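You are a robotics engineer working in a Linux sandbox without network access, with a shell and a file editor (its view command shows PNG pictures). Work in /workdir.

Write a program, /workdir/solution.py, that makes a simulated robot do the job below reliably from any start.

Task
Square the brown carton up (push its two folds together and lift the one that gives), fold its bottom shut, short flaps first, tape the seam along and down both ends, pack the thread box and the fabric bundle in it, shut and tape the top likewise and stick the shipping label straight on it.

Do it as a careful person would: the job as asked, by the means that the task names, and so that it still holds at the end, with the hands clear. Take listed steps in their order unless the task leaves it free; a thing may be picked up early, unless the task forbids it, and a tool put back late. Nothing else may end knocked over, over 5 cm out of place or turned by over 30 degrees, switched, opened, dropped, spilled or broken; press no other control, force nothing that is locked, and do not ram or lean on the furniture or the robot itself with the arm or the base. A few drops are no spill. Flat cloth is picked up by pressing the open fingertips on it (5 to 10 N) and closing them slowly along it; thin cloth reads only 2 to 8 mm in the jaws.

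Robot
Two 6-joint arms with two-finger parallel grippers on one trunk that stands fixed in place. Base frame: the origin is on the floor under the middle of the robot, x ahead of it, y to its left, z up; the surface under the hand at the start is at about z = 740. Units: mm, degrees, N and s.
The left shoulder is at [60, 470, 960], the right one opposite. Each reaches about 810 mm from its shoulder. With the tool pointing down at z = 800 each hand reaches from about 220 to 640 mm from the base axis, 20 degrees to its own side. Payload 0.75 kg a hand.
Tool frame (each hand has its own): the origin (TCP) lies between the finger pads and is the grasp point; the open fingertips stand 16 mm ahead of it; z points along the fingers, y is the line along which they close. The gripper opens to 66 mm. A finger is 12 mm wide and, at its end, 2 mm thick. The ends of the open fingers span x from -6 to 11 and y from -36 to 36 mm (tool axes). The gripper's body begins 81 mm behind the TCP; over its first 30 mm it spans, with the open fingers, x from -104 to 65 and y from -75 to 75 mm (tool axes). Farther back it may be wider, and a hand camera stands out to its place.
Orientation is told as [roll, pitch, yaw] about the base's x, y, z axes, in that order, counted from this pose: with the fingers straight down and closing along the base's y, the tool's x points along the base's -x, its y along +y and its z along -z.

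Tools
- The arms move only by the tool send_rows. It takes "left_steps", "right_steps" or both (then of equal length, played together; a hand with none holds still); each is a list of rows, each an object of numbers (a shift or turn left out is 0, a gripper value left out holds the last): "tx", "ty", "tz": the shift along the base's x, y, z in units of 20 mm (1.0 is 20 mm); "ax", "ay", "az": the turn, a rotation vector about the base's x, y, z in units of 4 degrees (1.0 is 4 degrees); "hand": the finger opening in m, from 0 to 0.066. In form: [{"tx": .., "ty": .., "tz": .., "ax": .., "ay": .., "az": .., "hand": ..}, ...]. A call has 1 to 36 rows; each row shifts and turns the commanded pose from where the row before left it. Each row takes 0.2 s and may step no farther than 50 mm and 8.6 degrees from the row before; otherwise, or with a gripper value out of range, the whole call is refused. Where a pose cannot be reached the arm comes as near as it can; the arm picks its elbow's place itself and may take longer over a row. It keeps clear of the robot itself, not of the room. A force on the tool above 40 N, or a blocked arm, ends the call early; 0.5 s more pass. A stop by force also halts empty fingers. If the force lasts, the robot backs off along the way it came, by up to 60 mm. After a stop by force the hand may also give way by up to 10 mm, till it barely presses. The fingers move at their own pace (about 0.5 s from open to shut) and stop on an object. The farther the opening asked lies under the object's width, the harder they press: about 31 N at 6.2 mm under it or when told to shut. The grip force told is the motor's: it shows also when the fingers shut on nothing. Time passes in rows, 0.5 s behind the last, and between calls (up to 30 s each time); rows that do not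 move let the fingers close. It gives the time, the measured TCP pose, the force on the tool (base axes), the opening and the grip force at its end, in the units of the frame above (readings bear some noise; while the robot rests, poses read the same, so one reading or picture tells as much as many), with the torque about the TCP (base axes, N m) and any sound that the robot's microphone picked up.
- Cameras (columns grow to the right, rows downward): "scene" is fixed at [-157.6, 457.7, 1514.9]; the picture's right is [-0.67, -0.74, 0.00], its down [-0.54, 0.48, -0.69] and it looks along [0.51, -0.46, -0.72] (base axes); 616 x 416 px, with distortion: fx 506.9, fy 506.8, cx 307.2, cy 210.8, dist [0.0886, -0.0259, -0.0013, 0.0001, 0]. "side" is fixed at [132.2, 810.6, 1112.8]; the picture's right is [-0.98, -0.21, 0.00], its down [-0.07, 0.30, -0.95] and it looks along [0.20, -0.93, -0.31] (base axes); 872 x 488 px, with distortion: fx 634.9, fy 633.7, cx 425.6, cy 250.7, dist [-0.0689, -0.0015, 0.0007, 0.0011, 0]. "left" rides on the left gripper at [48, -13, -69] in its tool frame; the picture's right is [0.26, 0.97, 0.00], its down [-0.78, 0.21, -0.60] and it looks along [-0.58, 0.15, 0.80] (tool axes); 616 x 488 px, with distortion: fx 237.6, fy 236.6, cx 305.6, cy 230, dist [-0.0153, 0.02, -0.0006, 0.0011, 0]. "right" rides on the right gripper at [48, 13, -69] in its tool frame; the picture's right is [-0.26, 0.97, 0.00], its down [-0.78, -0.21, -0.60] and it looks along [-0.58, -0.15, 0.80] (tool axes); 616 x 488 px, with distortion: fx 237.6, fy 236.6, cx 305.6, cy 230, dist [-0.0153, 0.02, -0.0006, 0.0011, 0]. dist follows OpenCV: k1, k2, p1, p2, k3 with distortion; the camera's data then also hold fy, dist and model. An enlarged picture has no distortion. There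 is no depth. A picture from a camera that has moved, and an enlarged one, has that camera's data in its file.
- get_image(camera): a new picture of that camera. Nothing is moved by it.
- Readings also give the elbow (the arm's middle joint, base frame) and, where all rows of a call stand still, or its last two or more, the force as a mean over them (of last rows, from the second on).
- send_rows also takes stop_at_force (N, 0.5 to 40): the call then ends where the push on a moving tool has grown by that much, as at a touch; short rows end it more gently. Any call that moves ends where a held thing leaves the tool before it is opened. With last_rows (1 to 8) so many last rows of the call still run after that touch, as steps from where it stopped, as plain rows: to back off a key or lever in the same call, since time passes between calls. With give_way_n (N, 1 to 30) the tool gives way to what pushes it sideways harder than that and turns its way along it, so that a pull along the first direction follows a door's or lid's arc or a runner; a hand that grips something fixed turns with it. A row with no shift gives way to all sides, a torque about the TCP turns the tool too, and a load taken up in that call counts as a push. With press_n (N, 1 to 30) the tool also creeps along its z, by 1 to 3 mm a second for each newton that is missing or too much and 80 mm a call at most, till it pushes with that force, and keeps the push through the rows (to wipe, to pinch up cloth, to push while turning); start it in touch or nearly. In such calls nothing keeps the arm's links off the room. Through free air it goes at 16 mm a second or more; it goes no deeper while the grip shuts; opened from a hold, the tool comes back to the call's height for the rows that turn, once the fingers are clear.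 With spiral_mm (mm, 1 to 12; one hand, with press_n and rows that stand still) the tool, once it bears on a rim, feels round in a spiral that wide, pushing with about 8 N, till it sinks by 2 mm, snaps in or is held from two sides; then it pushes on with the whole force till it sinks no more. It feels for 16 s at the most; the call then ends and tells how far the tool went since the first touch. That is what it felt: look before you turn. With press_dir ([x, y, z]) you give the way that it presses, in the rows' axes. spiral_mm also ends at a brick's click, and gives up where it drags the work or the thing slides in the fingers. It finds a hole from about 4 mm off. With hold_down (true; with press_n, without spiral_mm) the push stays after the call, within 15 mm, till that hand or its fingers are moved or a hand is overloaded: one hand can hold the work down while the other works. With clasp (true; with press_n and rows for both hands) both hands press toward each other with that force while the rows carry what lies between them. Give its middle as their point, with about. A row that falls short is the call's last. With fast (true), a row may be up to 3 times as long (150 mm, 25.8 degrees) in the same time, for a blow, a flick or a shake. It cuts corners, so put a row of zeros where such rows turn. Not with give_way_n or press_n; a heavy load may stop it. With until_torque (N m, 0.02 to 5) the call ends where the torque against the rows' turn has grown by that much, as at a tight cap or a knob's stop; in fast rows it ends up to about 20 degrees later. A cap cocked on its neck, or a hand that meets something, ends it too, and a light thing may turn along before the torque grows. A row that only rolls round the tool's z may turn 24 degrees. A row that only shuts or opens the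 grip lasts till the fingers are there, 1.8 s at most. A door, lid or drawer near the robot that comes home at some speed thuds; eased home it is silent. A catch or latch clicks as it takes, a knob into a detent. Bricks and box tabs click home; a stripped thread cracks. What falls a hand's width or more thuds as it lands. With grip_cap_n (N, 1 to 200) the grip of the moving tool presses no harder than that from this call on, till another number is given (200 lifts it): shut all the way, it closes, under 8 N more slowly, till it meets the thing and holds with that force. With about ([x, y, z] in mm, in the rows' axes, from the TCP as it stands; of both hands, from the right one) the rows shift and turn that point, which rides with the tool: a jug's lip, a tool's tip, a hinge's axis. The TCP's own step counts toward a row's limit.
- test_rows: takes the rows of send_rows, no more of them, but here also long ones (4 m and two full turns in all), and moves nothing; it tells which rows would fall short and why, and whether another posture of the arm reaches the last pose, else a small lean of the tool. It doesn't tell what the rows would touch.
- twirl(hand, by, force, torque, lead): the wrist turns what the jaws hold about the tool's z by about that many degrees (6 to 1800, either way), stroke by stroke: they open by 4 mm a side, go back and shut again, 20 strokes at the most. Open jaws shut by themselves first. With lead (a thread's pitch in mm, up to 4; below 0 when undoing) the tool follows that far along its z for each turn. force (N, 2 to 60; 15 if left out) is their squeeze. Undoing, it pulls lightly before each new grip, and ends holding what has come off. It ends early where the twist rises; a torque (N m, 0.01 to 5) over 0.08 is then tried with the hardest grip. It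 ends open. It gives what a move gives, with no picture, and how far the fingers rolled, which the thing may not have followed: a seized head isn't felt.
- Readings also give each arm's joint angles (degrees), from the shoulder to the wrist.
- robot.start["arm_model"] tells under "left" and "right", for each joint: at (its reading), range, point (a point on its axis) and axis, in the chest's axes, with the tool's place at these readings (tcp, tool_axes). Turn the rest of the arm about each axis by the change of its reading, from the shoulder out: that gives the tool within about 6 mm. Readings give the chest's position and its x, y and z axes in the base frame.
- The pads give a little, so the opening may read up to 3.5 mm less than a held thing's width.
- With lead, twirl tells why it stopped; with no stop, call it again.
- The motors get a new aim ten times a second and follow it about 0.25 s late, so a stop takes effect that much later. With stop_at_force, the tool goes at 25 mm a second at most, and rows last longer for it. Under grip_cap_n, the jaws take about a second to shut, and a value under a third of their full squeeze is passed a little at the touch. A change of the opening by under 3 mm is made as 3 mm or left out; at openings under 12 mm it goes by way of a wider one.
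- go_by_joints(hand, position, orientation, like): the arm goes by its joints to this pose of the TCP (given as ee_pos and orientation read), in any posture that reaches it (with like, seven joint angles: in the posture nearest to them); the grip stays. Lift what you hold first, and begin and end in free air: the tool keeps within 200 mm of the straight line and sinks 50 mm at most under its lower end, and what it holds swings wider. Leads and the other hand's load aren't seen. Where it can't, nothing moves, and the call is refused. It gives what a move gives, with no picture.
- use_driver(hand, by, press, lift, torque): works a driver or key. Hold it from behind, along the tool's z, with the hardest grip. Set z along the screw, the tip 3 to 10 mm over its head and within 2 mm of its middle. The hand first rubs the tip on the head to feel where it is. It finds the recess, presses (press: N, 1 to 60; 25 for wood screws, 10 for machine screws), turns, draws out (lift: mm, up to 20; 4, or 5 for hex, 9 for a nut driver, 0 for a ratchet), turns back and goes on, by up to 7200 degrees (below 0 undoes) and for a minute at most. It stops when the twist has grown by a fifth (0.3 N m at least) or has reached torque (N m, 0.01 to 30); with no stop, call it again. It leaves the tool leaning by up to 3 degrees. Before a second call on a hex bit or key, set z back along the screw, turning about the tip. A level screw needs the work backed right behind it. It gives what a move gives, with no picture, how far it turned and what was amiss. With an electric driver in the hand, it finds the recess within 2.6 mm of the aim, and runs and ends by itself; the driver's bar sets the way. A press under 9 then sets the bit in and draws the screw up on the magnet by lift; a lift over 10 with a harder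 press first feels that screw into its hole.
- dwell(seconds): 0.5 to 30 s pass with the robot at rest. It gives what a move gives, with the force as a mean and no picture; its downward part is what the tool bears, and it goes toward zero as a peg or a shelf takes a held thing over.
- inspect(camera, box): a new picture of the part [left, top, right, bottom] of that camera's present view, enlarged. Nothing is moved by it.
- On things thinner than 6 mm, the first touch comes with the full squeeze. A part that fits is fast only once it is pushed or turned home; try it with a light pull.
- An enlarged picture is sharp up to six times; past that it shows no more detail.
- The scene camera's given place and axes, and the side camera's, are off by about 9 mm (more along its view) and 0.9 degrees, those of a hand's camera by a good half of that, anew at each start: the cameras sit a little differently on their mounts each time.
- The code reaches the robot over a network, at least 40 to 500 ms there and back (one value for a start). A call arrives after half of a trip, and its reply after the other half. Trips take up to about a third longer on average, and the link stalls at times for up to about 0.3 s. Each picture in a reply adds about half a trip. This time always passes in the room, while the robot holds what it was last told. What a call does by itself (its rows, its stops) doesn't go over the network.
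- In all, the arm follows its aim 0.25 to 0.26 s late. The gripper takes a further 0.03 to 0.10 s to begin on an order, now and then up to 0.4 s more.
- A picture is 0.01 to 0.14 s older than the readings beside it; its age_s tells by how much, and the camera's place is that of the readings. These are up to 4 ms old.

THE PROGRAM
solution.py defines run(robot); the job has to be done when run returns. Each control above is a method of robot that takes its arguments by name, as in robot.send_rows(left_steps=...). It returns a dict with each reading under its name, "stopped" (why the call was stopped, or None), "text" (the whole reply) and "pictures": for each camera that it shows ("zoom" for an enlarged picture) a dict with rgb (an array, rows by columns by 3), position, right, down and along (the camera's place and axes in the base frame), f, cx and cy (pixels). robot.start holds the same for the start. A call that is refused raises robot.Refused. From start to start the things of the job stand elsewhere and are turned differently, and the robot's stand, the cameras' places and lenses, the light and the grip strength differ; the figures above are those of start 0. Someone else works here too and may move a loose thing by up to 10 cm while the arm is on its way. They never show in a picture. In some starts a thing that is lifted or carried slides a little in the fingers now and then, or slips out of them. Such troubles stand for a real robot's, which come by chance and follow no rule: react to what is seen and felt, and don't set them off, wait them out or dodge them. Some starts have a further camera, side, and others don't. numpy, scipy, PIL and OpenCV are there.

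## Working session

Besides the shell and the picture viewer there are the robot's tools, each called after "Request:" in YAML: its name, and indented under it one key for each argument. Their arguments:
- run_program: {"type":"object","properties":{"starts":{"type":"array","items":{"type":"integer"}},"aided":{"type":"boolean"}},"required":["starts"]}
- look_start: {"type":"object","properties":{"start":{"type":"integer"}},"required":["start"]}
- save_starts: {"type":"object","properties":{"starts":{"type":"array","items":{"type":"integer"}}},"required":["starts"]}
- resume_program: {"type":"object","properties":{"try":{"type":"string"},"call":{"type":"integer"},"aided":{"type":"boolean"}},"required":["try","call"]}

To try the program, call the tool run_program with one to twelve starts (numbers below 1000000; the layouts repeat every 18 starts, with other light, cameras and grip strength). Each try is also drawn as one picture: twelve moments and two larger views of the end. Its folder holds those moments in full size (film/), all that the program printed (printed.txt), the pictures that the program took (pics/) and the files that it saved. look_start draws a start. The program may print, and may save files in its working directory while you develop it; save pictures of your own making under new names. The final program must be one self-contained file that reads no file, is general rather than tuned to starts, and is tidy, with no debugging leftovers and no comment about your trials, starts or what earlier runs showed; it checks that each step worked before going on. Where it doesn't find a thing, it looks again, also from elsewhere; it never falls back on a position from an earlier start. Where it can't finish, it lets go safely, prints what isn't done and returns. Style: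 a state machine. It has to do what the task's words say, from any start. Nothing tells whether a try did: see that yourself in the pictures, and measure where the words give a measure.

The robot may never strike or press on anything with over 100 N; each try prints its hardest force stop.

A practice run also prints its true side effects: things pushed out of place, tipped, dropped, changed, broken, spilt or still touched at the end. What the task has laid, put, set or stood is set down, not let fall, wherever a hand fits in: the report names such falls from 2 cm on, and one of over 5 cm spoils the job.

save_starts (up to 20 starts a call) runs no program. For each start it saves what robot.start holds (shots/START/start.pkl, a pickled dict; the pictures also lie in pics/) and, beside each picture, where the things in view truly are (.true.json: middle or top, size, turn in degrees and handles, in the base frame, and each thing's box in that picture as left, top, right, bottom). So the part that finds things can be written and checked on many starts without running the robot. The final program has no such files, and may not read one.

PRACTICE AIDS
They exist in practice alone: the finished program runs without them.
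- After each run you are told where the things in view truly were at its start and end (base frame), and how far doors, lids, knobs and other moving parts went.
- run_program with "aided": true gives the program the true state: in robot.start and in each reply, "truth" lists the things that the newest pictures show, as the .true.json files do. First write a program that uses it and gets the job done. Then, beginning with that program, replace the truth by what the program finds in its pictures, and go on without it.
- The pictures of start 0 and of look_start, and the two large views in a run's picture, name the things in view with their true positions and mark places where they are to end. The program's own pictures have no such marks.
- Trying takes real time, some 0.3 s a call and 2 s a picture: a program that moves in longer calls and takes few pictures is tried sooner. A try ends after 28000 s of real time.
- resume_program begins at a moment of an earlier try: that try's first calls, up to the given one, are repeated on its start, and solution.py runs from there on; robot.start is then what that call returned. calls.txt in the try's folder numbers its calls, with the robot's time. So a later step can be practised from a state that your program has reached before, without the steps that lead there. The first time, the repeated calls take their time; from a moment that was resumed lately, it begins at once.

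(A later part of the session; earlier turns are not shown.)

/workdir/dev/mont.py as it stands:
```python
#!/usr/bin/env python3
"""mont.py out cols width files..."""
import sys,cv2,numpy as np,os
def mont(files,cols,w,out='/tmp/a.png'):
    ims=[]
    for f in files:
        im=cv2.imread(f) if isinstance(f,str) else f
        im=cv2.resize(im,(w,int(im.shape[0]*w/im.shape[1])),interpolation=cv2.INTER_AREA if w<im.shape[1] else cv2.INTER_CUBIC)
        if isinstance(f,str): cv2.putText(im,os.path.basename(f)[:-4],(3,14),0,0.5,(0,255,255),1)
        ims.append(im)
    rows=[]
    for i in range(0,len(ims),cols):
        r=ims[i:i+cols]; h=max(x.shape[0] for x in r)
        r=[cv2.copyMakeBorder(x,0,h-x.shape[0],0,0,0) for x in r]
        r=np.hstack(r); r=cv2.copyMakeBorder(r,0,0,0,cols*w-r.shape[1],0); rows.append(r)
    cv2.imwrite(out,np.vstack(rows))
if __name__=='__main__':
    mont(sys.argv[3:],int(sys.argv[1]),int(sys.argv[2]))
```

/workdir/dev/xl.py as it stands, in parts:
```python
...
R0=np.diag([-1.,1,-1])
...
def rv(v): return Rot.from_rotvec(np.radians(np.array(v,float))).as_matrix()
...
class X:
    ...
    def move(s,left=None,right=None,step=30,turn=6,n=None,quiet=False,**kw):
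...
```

View /tmp/a.png

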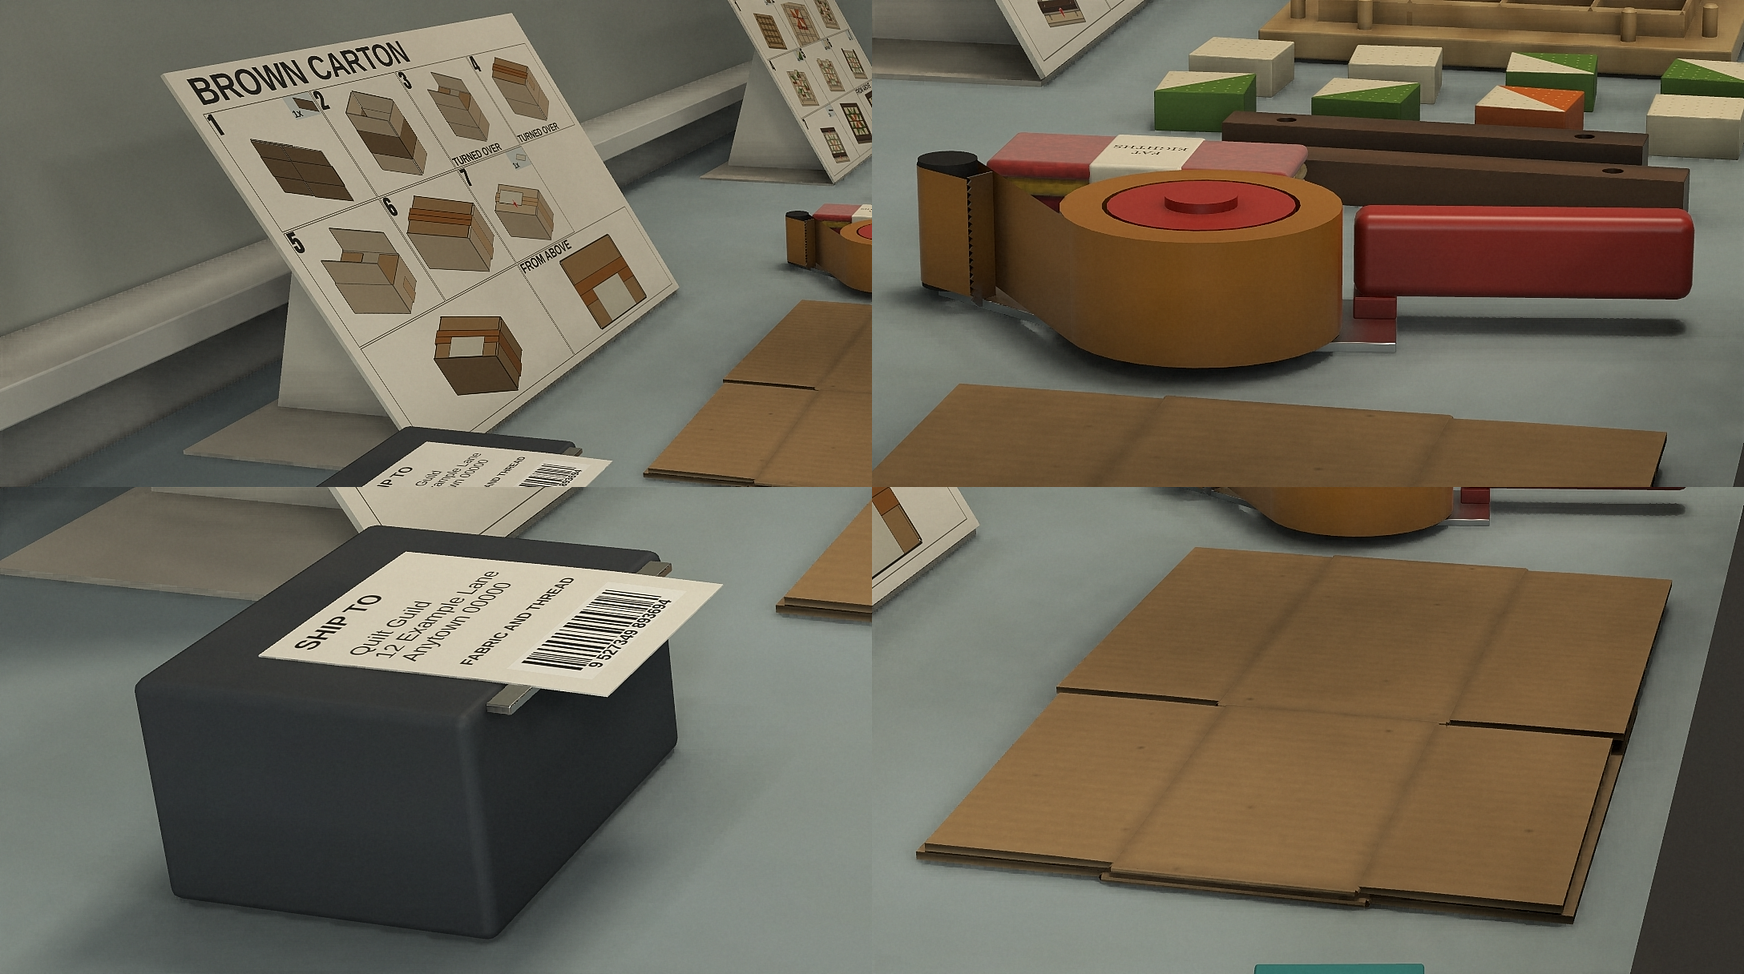

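```bash
cd /workdir/runs/003_start0/pics; ../../../dev/mont.py 2 700 005_right.png 008_zoom.png 009_zoom.png 007_side.png
```

```text
(no output)
```

View /tmp/a.png

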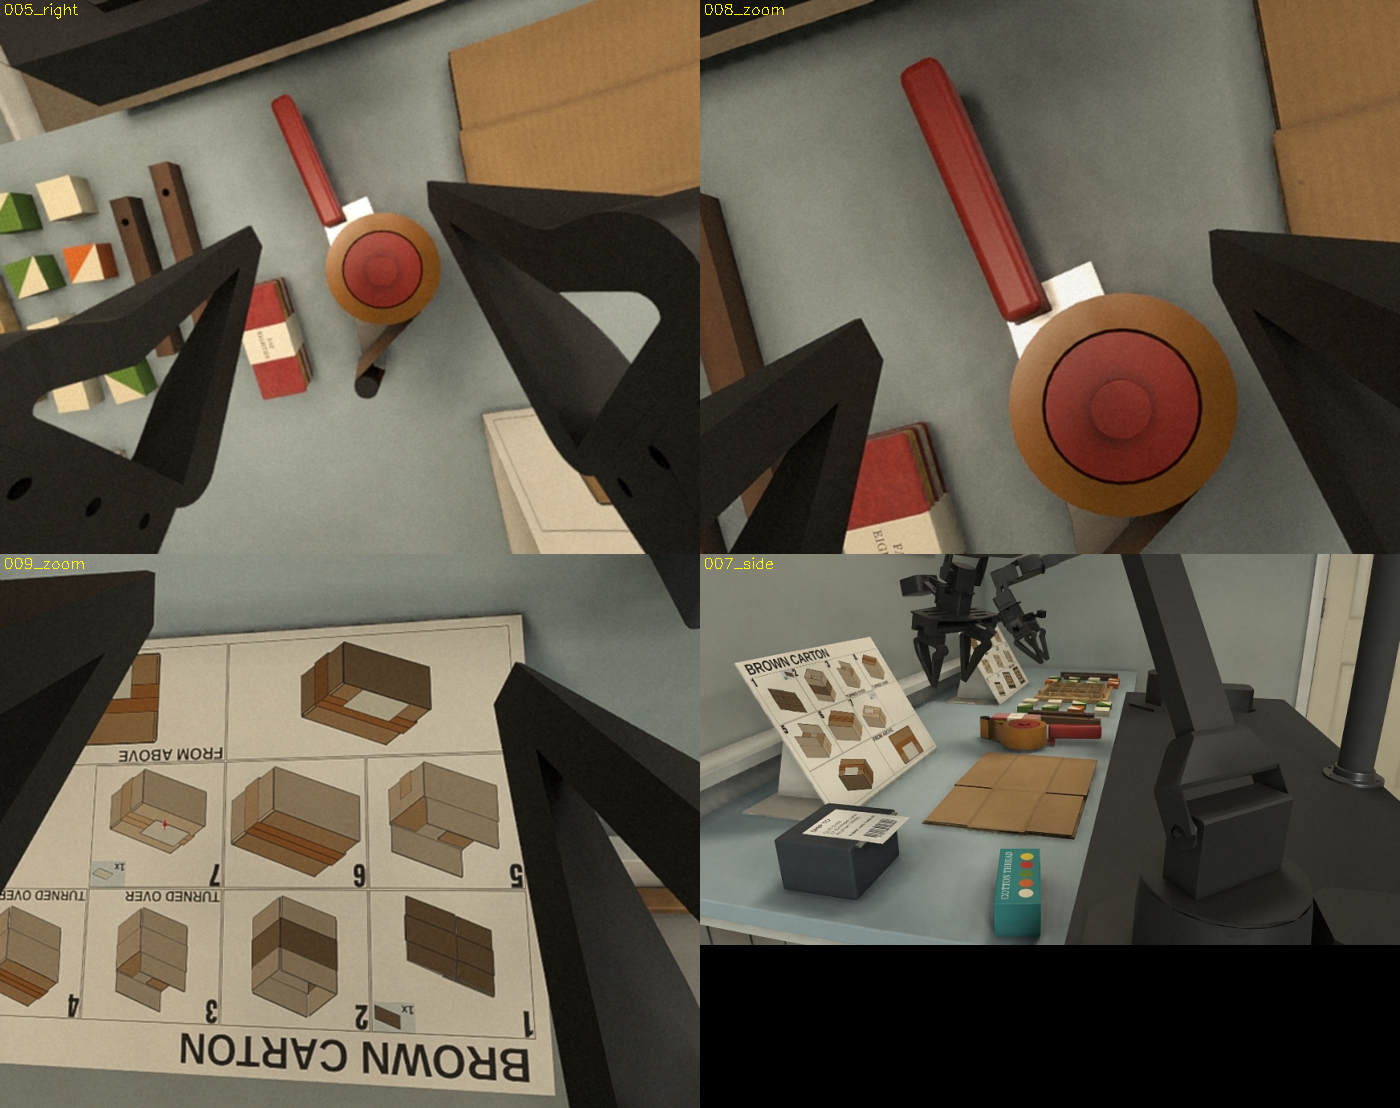

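```bash
cd /workdir; cat >> dev/xl.py <<'E'
def project(pic,P):
    d=np.atleast_2d(np.array(P,float))-pic['position']
    u=d@pic['right']/(d@pic['along']); v=d@pic['down']/(d@pic['along'])
    if 'dist' in pic:
        k1,k2,p1,p2,k3=pic['dist']; r2=u*u+v*v; g=1+k1*r2+k2*r2*r2+k3*r2**3
        u,v=u*g+2*p1*u*v+p2*(r2+2*u*u), v*g+p1*(r2+2*v*v)+2*p2*u*v
    return np.c_[pic['f']*u+pic['cx'],pic.get('fy',pic['f'])*v+pic['cy']]
def zoom(robot,cam,P,size):
    pic=robot.start['pictures'].get(cam) if cam in('scene','side') else None
    pic=pic or robot.get_image(camera=cam)['pictures'][cam]
    c=project(pic,P)[0]; s=size*pic['f']/((np.array(P)-pic['position'])@pic['along'])
    H,W=pic['rgb'].shape[:2]; sx=s*W/H
    return robot.inspect(camera=cam,box=[int(max(0,c[0]-sx/2)),int(max(0,c[1]-s/2)),int(min(W,c[0]+sx/2)),int(min(H,c[1]+s/2))])
import sys
def log():
    sys.stdout=open('log.txt','w',buffering=1)
E
cat > solution.py <<'E'
import sys; sys.path.insert(0,'/workdir/dev')
from xl import *
def run(robot):
    log()
    x=X(robot)
    x.move(right=([475,-335,900],rv([0,30,0])@R0), left=([400,150,900],R0))
    zoom(robot,'right',[500,-350,790],130)
    zoom(robot,'side',[400,150,980],250)
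    x.move(right=([440,-290,860],rv([0,10,0])@R0), left=([400,150,900],rv([0,0,-100])@R0))
    zoom(robot,'right',[500,-350,770],100)
    zoom(robot,'side',[400,150,980],250)
    x.move(right=([440,-360,1000],rv([0,10,0])@R0), left=([400,150,900],rv([0,0,-100])@R0,0))
    zoom(robot,'side',[400,150,930],120)
    zoom(robot,'side',[500,-350,770],100)
E
```

```text
(no output)
```

Request:
run_program:
  starts: [0]

```text
start 0: the program ran to its end; ended at 10 s after 11 calls; force stops 0; side effects: none; picture: runs/004_start0/film.png
truly, at the start (base frame, mm): brown carton middle [345.0, 10.0, 742.0], turned -90.0 degrees; thread box middle [261.0, 295.0, 762.0], turned -78.0 degrees; brown carton inside top [300.0, 10.0, 818.0], turned -90.0 degrees; fabric bundle middle [465.0, -490.0, 759.0], turned 2.0 degrees; shipping label middle [485.0, 275.0, 815.0], turned -90.0 degrees; label feeder middle [511.0, 275.0, 777.0], turned -90.0 degrees; brown carton back wall middle [345.0, -140.0, 751.0], turned to 178.0 degrees (shut 90.0, open 0.0); brown carton back bottom flap middle [256.0, -140.0, 751.0], turned to 0.0 degrees (shut 90.0, open 0.0); brown carton back top flap middle [434.0, -140.0, 751.0], turned to 0.0 degrees (shut 90.0, open 0.0); brown carton left top flap middle [430.0, 40.0, 748.0], turned to 0.0 degrees (shut 90.0, open 0.0); brown carton front bottom flap middle [256.0, 10.0, 742.0], turned to 0.0 degrees (shut 90.0, open 0.0); brown carton left wall middle [345.0, 40.0, 748.0], turned to 2.0 degrees (shut 90.0, open 0.0); brown carton front top flap middle [434.0, 10.0, 742.0], turned to 0.0 degrees (shut 90.0, open 0.0); brown carton left bottom flap middle [260.0, 40.0, 748.0], turned to 0.0 degrees (shut 90.0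, open 0.0); red tape gun middle [374.0, -366.0, 769.0], turned 10.0 degrees; leaflet middle [704.0, -65.0, 873.0], turned -90.0 degrees
truly, at the end (base frame, mm): brown carton middle [345.0, 10.0, 742.0], turned -90.0 degrees; thread box middle [261.0, 295.0, 762.0], turned -78.0 degrees; brown carton inside top [300.0, 10.0, 818.0], turned -90.0 degrees; fabric bundle middle [465.0, -490.0, 759.0], turned 2.0 degrees; shipping label middle [485.0, 275.0, 815.0], turned -90.0 degrees; brown carton left top flap middle [430.0, 40.0, 748.0], turned to 0.0 degrees (shut 90.0, open 0.0); brown carton left wall middle [345.0, 40.0, 748.0], turned to 2.0 degrees (shut 90.0, open 0.0); label feeder middle [511.0, 275.0, 777.0], turned -90.0 degrees; brown carton front top flap middle [434.0, 10.0, 742.0], turned to 0.0 degrees (shut 90.0, open 0.0); red tape gun middle [374.0, -366.0, 769.0], turned 10.0 degrees; brown carton left bottom flap middle [260.0, 40.0, 748.0], turned to 0.0 degrees (shut 90.0, open 0.0); brown carton front bottom flap middle [256.0, 10.0, 742.0], turned to 0.0 degrees (shut 90.0, open 0.0); brown carton right top flap middle [430.0, -170.0, 744.0], turned to -0.0 degrees (shut 90.0, open 0.0); brown carton right wall middle [345.0, -170.0, 744.0], turned to 2.0 degrees (shut 90.0, open 0.0); brown carton back top flap middle [434.0, -140.0, 751.0], turned to 0.0 degrees (shut 90.0, open 0.0); long border strip middle [365.0, -570.0, 750.0], turned -1.0 degrees
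truly, parts that move: brown carton back wall turns from 90 (shut) to 0 (open) degrees: 178 at the start, 178 to 178 on the way, 178 at the end; brown carton back bottom flap turns from 90 (shut) to 0 (open) degrees: 0 at the start, 0 to 0 on the way, 0 at the end; brown carton back top flap turns from 90 (shut) to 0 (open) degrees: 0 at the start, 0 to 0 on the way, 0 at the end; brown carton left top flap turns from 90 (shut) to 0 (open) degrees: 0 at the start, 0 to 0 on the way, 0 at the end; brown carton front bottom flap turns from 90 (shut) to 0 (open) degrees: 0 at the start, 0 to 0 on the way, 0 at the end; brown carton left wall turns from 90 (shut) to 0 (open) degrees: 2 at the start, 2 to 2 on the way, 2 at the end; brown carton front top flap turns from 90 (shut) to 0 (open) degrees: 0 at the start, 0 to 0 on the way, 0 at the end; brown carton left bottom flap turns from 90 (shut) to 0 (open) degrees: 0 at the start, 0 to 0 on the way, 0 at the end
```

```bash
cd /workdir/runs/004_start0/pics; ../../../dev/mont.py 3 560 *zoom.png; cat ../log.txt
```

```text
 l t 2.7 p [400.2, 151.8, 907.2] cmd [400. 150. 900.] o [-0.2, -0.5, 0.1] [0. 0. 0.] F [1.4, -1.4, 4.0] g 66.0 0.0 
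 r t 2.7 p [471.2, -334.3, 903.6] cmd [ 475. -335.  900.] o [0.5, 29.9, -0.3] [ 0. 30.  0.] F [-18.6, -4.3, -2.1] g 66.0 0.0 
 l t 7.1 p [398.2, 152.2, 903.4] cmd [400. 150. 900.] o [-1.2, -0.7, -99.6] [   0.    0. -100.] F [-9.4, 8.0, -1.1] g 66.0 0.1 
 r t 7.1 p [436.6, -293.0, 851.9] cmd [ 440. -290.  860.] o [0.3, 11.6, -0.2] [ 0. 10.  0.] F [14.0, 5.2, -2.4] g 66.0 0.0 
 l t 9.3 p [398.3, 152.3, 903.9] cmd [400. 150. 900.] o [-1.3, -0.6, -99.7] [   0.    0. -100.] F [-5.3, 4.1, 2.4] g 0.0 23.9 
 r t 9.3 p [437.4, -359.7, 989.1] cmd [ 440. -360. 1000.] o [0.2, 11.8, -0.3] [ 0. 10.  0.] F [-1.9, -0.2, -7.1] g 66.0 0.0 
```

View /tmp/a.png

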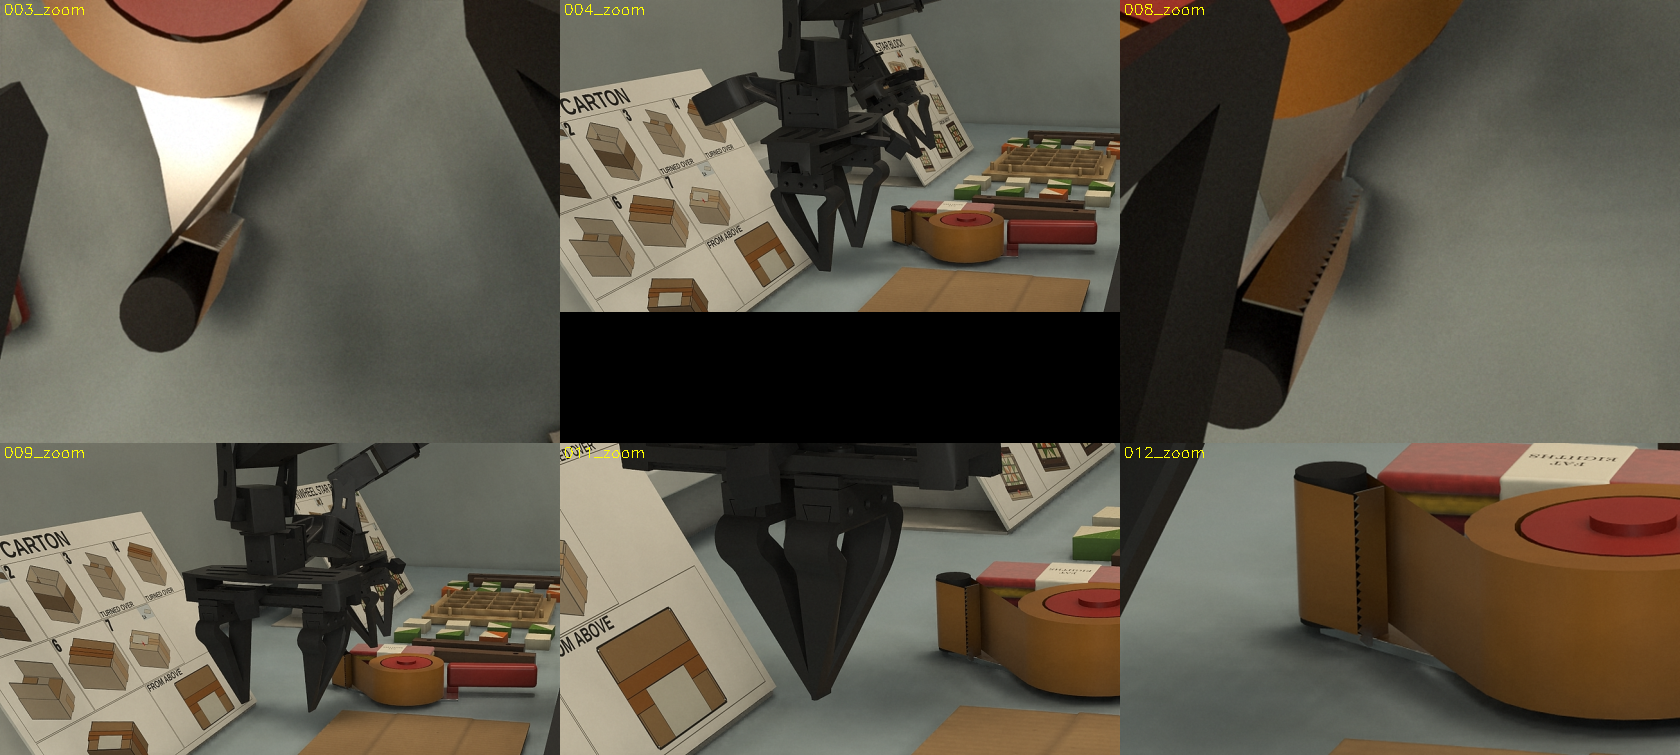

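```bash
cd /workdir; cat >> dev/xl.py <<'E'
def tip2tcp(tip,R): return np.array(tip,float)-16*R[:,2]
def brief(o,tag=''):
    s=tag
    for t in o.get('truth',[]):
        n=t['name']
        if n=='brown carton': s+=f" C{t['centre']} yaw{t['yaw']} tilt{t['tilt']}"
        elif n.startswith('brown carton') and 'now' in t: s+=' '+''.join(w[0] for w in n.split()[2:])+('K' if 'back' in n else '')+f"={t['now']:.0f}"
    print(s)
E
cat > solution.py <<'E'
import sys; sys.path.insert(0,'/workdir/dev')
from xl import *
import time
def run(robot):
    log()
    x=X(robot)
    RL=rv([-15,0,0])@rv([0,0,-90])@R0
    RR=rv([15,0,0])@rv([0,0,90])@R0
    x.move(left=(tip2tcp([345,135,800],RL),RL,50),right=(tip2tcp([345,-265,800],RR),RR,50))
    x.move(left=(tip2tcp([345,135,722],RL),RL,50),right=(tip2tcp([345,-265,722],RR),RR,50),step=8)
    brief(robot.get_image(camera='side'))
    for d in (15,25,35):
        x.move(left=(tip2tcp([345,135-d,725],RL),RL,50),right=(tip2tcp([345,-265+d,728],RR),RR,50),step=4)
        brief(robot.get_image(camera='side'))
    for a in (5,10,15,20,30,40,50,60,75,90):
        c,s=np.cos(np.radians(a)),np.sin(np.radians(a))
        x.move(right=(tip2tcp([345,-95-150*c+15,735+150*s],RR),RR,50),step=5)
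        brief(robot.get_image(camera='side'),str(a))
E
```

```text
(no output)
```

Request:
run_program:
  starts: [0]
  aided: true

```text
start 0: the program ran to its end; ended at 28 s after 29 calls; force stops 1, the hardest at 40 N; side effects: mo carton left is still touched; picture: runs/005_start0/film.png
truly, at the start (base frame, mm): brown carton middle [345.0, 10.0, 742.0], turned -90.0 degrees; thread box middle [261.0, 295.0, 762.0], turned -78.0 degrees; brown carton inside top [300.0, 10.0, 818.0], turned -90.0 degrees; fabric bundle middle [465.0, -490.0, 759.0], turned 2.0 degrees; shipping label middle [485.0, 275.0, 815.0], turned -90.0 degrees; label feeder middle [511.0, 275.0, 777.0], turned -90.0 degrees; brown carton back wall middle [345.0, -140.0, 751.0], turned to 178.0 degrees (shut 90.0, open 0.0); brown carton back bottom flap middle [256.0, -140.0, 751.0], turned to 0.0 degrees (shut 90.0, open 0.0); brown carton back top flap middle [434.0, -140.0, 751.0], turned to 0.0 degrees (shut 90.0, open 0.0); brown carton left top flap middle [430.0, 40.0, 748.0], turned to 0.0 degrees (shut 90.0, open 0.0); brown carton front bottom flap middle [256.0, 10.0, 742.0], turned to 0.0 degrees (shut 90.0, open 0.0); brown carton left wall middle [345.0, 40.0, 748.0], turned to 2.0 degrees (shut 90.0, open 0.0); brown carton front top flap middle [434.0, 10.0, 742.0], turned to 0.0 degrees (shut 90.0, open 0.0); brown carton left bottom flap middle [260.0, 40.0, 748.0], turned to 0.0 degrees (shut 90.0, open 0.0); red tape gun middle [374.0, -366.0, 769.0], turned 10.0 degrees; leaflet middle [704.0, -65.0, 873.0], turned -90.0 degrees
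truly, at the end (base frame, mm): brown carton middle [344.0, 10.0, 742.0], turned -90.0 degrees; thread box middle [261.0, 295.0, 762.0], turned -78.0 degrees; brown carton inside top [300.0, 10.0, 818.0], turned -90.0 degrees; fabric bundle middle [465.0, -490.0, 759.0], turned 2.0 degrees; shipping label middle [485.0, 275.0, 815.0], turned -90.0 degrees; brown carton left wall middle [344.0, 41.0, 748.0], turned to 2.0 degrees (shut 90.0, open 0.0); brown carton left top flap middle [429.0, 41.0, 748.0], turned to 0.0 degrees (shut 90.0, open 0.0); brown carton left bottom flap middle [259.0, 40.0, 748.0], turned to 0.0 degrees (shut 90.0, open 0.0); brown carton front top flap middle [433.0, 11.0, 742.0], turned to 0.0 degrees (shut 90.0, open 0.0); brown carton front bottom flap middle [255.0, 10.0, 742.0], turned to 0.0 degrees (shut 90.0, open 0.0); brown carton back wall middle [344.0, -139.0, 751.0], turned to 178.0 degrees (shut 90.0, open 0.0); brown carton back top flap middle [433.0, -139.0, 751.0], turned to 0.0 degrees (shut 90.0, open 0.0); brown carton back bottom flap middle [256.0, -140.0, 751.0], turned to 0.0 degrees (shut 90.0, open 0.0); label feeder middle [511.0, 275.0, 777.0], turned -90.0 degrees; red tape gun middle [375.0, -370.0, 769.0], turned 10.0 degrees; leaflet middle [704.0, -65.0, 873.0], turned -90.0 degrees
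truly, parts that move: brown carton back wall turns from 90 (shut) to 0 (open) degrees: 178 at the start, 178 to 178 on the way, 178 at the end; brown carton back bottom flap turns from 90 (shut) to 0 (open) degrees: 0 at the start, 0 to 0 on the way, 0 at the end; brown carton back top flap turns from 90 (shut) to 0 (open) degrees: 0 at the start, 0 to 0 on the way, 0 at the end; brown carton left top flap turns from 90 (shut) to 0 (open) degrees: 0 at the start, 0 to 0 on the way, 0 at the end; brown carton front bottom flap turns from 90 (shut) to 0 (open) degrees: 0 at the start, 0 to 0 on the way, 0 at the end; brown carton left wall turns from 90 (shut) to 0 (open) degrees: 2 at the start, 2 to 2 on the way, 2 at the end; brown carton front top flap turns from 90 (shut) to 0 (open) degrees: 0 at the start, 0 to 0 on the way, 0 at the end; brown carton left bottom flap turns from 90 (shut) to 0 (open) degrees: 0 at the start, 0 to 0 on the way, 0 at the end
```

```bash
cd /workdir/runs; cd $(ls -d 0* | tail -1); cat log.txt | cut -c1-170;  ../../dev/mont.py 4 430 $(ls pics/*side.png | sed -n '2p;5p;7p;9p;10p;12p;14p;15p')
```

```text
 l t 3.8 p [344.6, 141.1, 824.6] cmd [345.  139.1 815.5] o [-0.9, -15.7, -89.5] [ -0. -15. -90.] F [1.8, -1.6, 4.4] g 49.9 0.0 
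 r t 3.8 p [344.1, -268.2, 824.3] cmd [ 345.  -269.1  815.5] o [1.0, -15.5, 90.1] [  0. -15.  90.] F [2.6, 2.0, 4.9] g 49.9 0.0 
 l t 6.4 p [346.6, 139.5, 756.4] cmd [345.  139.1 737.5] o [-0.6, -16.1, -89.2] [ -0. -15. -90.] F [-4.3, 8.9, 26.6] g 48.5 0.0 
 r t 6.4 p [348.0, -266.4, 757.6] cmd [ 345.  -269.1  737.5] o [0.0, -16.5, 90.5] [  0. -15.  90.] F [-10.6, -8.8, 37.5] g 47.8 0.1 
 C[345.0, 10.0, 742.0] yaw-90.0 tilt0 lw=2 bwK=178 ltf=0 lbf=0 btfK=0 bbfK=0 ftf=0 fbf=0
 l t 7.2 p [345.8, 139.7, 756.8] cmd [345.  124.1 740.5] o [-0.9, -16.1, -89.0] [ -0. -15. -90.] F [-3.0, 3.0, 6.2] g 49.2 0.0 stopped in row 1 (right hand): the force on
 r t 7.2 p [347.6, -266.0, 758.0] cmd [ 345.  -254.1  743.5] o [0.0, -16.5, 90.4] [  0. -15.  90.] F [-0.5, -1.1, 6.6] g 49.0 0.1 stopped in row 1 (right hand): the force
 C[345.0, 10.0, 742.0] yaw-90.0 tilt0 lw=2 bwK=178 ltf=0 lbf=0 btfK=0 bbfK=0 ftf=0 fbf=0
 l t 8.6 p [347.7, 131.3, 760.7] cmd [345.  114.1 740.5] o [-0.2, -16.4, -89.2] [ -0. -15. -90.] F [-7.5, 7.5, 3.2] g 49.9 0.1 
 r t 8.6 p [345.7, -258.8, 759.1] cmd [ 345.  -244.1  743.5] o [0.0, -16.5, 90.5] [  0. -15.  90.] F [-7.4, -6.6, 4.6] g 49.9 0.0 
 C[345.0, 10.0, 742.0] yaw-90.0 tilt0 lw=2 bwK=178 ltf=0 lbf=0 btfK=0 bbfK=0 ftf=0 fbf=0
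 l t 9.9 p [348.7, 121.2, 761.4] cmd [345.  104.1 740.5] o [-0.3, -16.4, -89.0] [ -0. -15. -90.] F [-7.4, 8.4, 4.4] g 49.9 0.0 
 r t 9.9 p [347.3, -249.8, 759.7] cmd [ 345.  -234.1  743.5] o [-0.2, -16.4, 90.3] [  0. -15.  90.] F [-8.1, -8.3, 4.6] g 49.9 0.1 
 C[344.0, 12.0, 742.0] yaw-90.0 tilt0 lw=2 bwK=178 ltf=0 lbf=0 ftf=0 btfK=0 bbfK=0 fbf=0
 l t 11.7 p [348.7, 120.7, 761.4] cmd [345.  104.1 740.5] o [-0.3, -16.4, -89.0] [ -0. -15. -90.] F [-6.0, 8.2, 4.1] g 49.9 0.0 
 r t 11.7 p [342.9, -250.5, 768.4] cmd [ 345.  -233.6  763.5] o [1.0, -15.7, 90.0] [  0. -15.  90.] F [-2.0, -1.4, -7.8] g 49.9 0.0 
5 C[344.0, 12.0, 742.0] yaw-90.0 tilt0 lw=2 ltf=0 bwK=178 lbf=0 ftf=0 bbfK=0 fbf=0 btfK=0
 l t 13.0 p [348.8, 120.4, 761.4] cmd [345.  104.1 740.5] o [-0.3, -16.4, -89.1] [ -0. -15. -90.] F [-5.7, 7.3, 4.1] g 49.9 0.1 
 r t 13.0 p [343.6, -248.9, 781.1] cmd [ 345.  -231.9  776.5] o [1.1, -15.6, 90.0] [  0. -15.  90.] F [-2.9, -1.5, -7.5] g 49.9 0.0 
10 C[344.0, 12.0, 742.0] yaw-90.0 tilt0 lw=2 ltf=0 bwK=178 lbf=0 ftf=0 bbfK=0 fbf=0 btfK=0
 l t 14.4 p [348.9, 120.1, 761.4] cmd [345.  104.1 740.5] o [-0.3, -16.4, -89.1] [ -0. -15. -90.] F [-5.4, 6.9, 3.6] g 49.9 0.1 
 r t 14.4 p [343.2, -245.9, 793.8] cmd [ 345.  -229.   789.3] o [1.1, -15.6, 90.0] [  0. -15.  90.] F [-1.8, -2.1, -8.1] g 49.9 0.3 
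15 C[344.0, 11.0, 742.0] yaw-90.0 tilt0 lw=2 ltf=0 bwK=178 lbf=0 ftf=0 bbfK=0 fbf=0 btfK=0
 l t 15.7 p [348.9, 120.0, 761.4] cmd [345.  104.1 740.5] o [-0.3, -16.4, -89.1] [ -0. -15. -90.] F [-5.8, 6.1, 4.0] g 49.9 0.1 
 r t 15.7 p [343.9, -241.7, 806.3] cmd [ 345.  -225.1  801.8] o [1.1, -15.6, 90.0] [  0. -15.  90.] F [-1.8, -2.4, -7.7] g 49.9 0.0 
20 C[344.0, 11.0, 742.0] yaw-90.0 tilt0 lw=2 ltf=0 bwK=178 lbf=0 ftf=0 fbf=0 bbfK=0 btfK=0
 l t 17.6 p [349.2, 119.7, 761.2] cmd [345.  104.1 740.5] o [-0.3, -16.4, -89.1] [ -0. -15. -90.] F [-4.4, 5.7, 4.3] g 49.9 0.0 
 r t 17.6 p [344.6, -230.8, 828.6] cmd [ 345.  -214.   825.5] o [1.1, -15.5, 90.1] [  0. -15.  90.] F [-2.8, -2.1, -8.6] g 49.9 0.1 
30 C[344.0, 11.0, 742.0] yaw-90.0 tilt0 lw=2 ltf=0 bwK=178 lbf=0 ftf=0 fbf=0 bbfK=0 btfK=0
 l t 19.6 p [349.3, 119.6, 761.1] cmd [345.  104.1 740.5] o [-0.3, -16.4, -89.1] [ -0. -15. -90.] F [-3.3, 4.7, 4.4] g 49.9 0.1 
 r t 19.6 p [345.3, -216.2, 849.9] cmd [ 345.  -199.   846.9] o [1.1, -15.4, 90.1] [  0. -15.  90.] F [-1.0, -1.4, -8.0] g 49.9 0.1 
40 C[344.0, 11.0, 742.0] yaw-90.0 tilt0 lw=2 ltf=0 lbf=0 bwK=178 ftf=0 fbf=0 btfK=0 bbfK=0
 l t 21.5 p [349.3, 119.4, 761.1] cmd [345.  104.1 740.5] o [-0.3, -16.4, -89.1] [ -0. -15. -90.] F [-4.3, 5.6, 3.8] g 49.9 0.1 
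 r t 21.5 p [345.6, -197.6, 866.5] cmd [ 345.  -180.6  865.4] o [1.1, -15.3, 90.1] [  0. -15.  90.] F [-2.2, -2.2, -8.2] g 49.9 0.1 
50 C[344.0, 11.0, 742.0] yaw-90.0 tilt0 lw=2 ltf=0 lbf=0 bwK=178 ftf=0 fbf=0 btfK=0 bbfK=0
 l t 23.5 p [349.4, 119.3, 761.1] cmd [345.  104.1 740.5] o [-0.3, -16.4, -89.2] [ -0. -15. -90.] F [-3.7, 4.7, 4.9] g 49.9 0.2 
 r t 23.5 p [347.4, -174.6, 886.2] cmd [ 345.  -159.1  880.4] o [0.5, -15.6, 90.3] [  0. -15.  90.] F [-4.4, -4.3, -4.3] g 49.9 0.0 
60 C[344.0, 11.0, 742.0] yaw-90.0 tilt0 lw=2 ltf=0 lbf=0 ftf=0 bwK=178 fbf=0 btfK=0 bbfK=0
 l t 25.8 p [349.4, 119.2, 761.1] cmd [345.  104.1 740.5] o [-0.3, -16.4, -89.2] [ -0. -15. -90.] F [-2.5, 3.7, 5.4] g 49.9 0.0 
 r t 25.8 p [348.9, -138.0, 909.5] cmd [ 345.  -123.   895.3] o [-0.2, -16.3, 90.4] [  0. -15.  90.] F [-8.8, -9.6, -1.7] g 49.9 0.1 
75 C[344.0, 11.0, 742.0] yaw-90.0 tilt0 lw=2 ltf=0 lbf=0 ftf=0 fbf=0 bwK=178 btfK=0 bbfK=0
 l t 28.2 p [349.1, 119.2, 761.2] cmd [345.  104.1 740.5] o [-0.3, -16.4, -89.2] [ -0. -15. -90.] F [-3.3, 3.3, 4.9] g 49.9 0.0 
 r t 28.2 p [348.8, -98.9, 913.3] cmd [345.  -84.1 900.5] o [-0.2, -16.3, 90.4] [  0. -15.  90.] F [-9.8, -10.8, -1.3] g 49.9 0.0 
90 C[344.0, 10.0, 742.0] yaw-90.0 tilt0 lw=2 ltf=0 lbf=0 ftf=0 fbf=0 bwK=178 btfK=0 bbfK=0
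```

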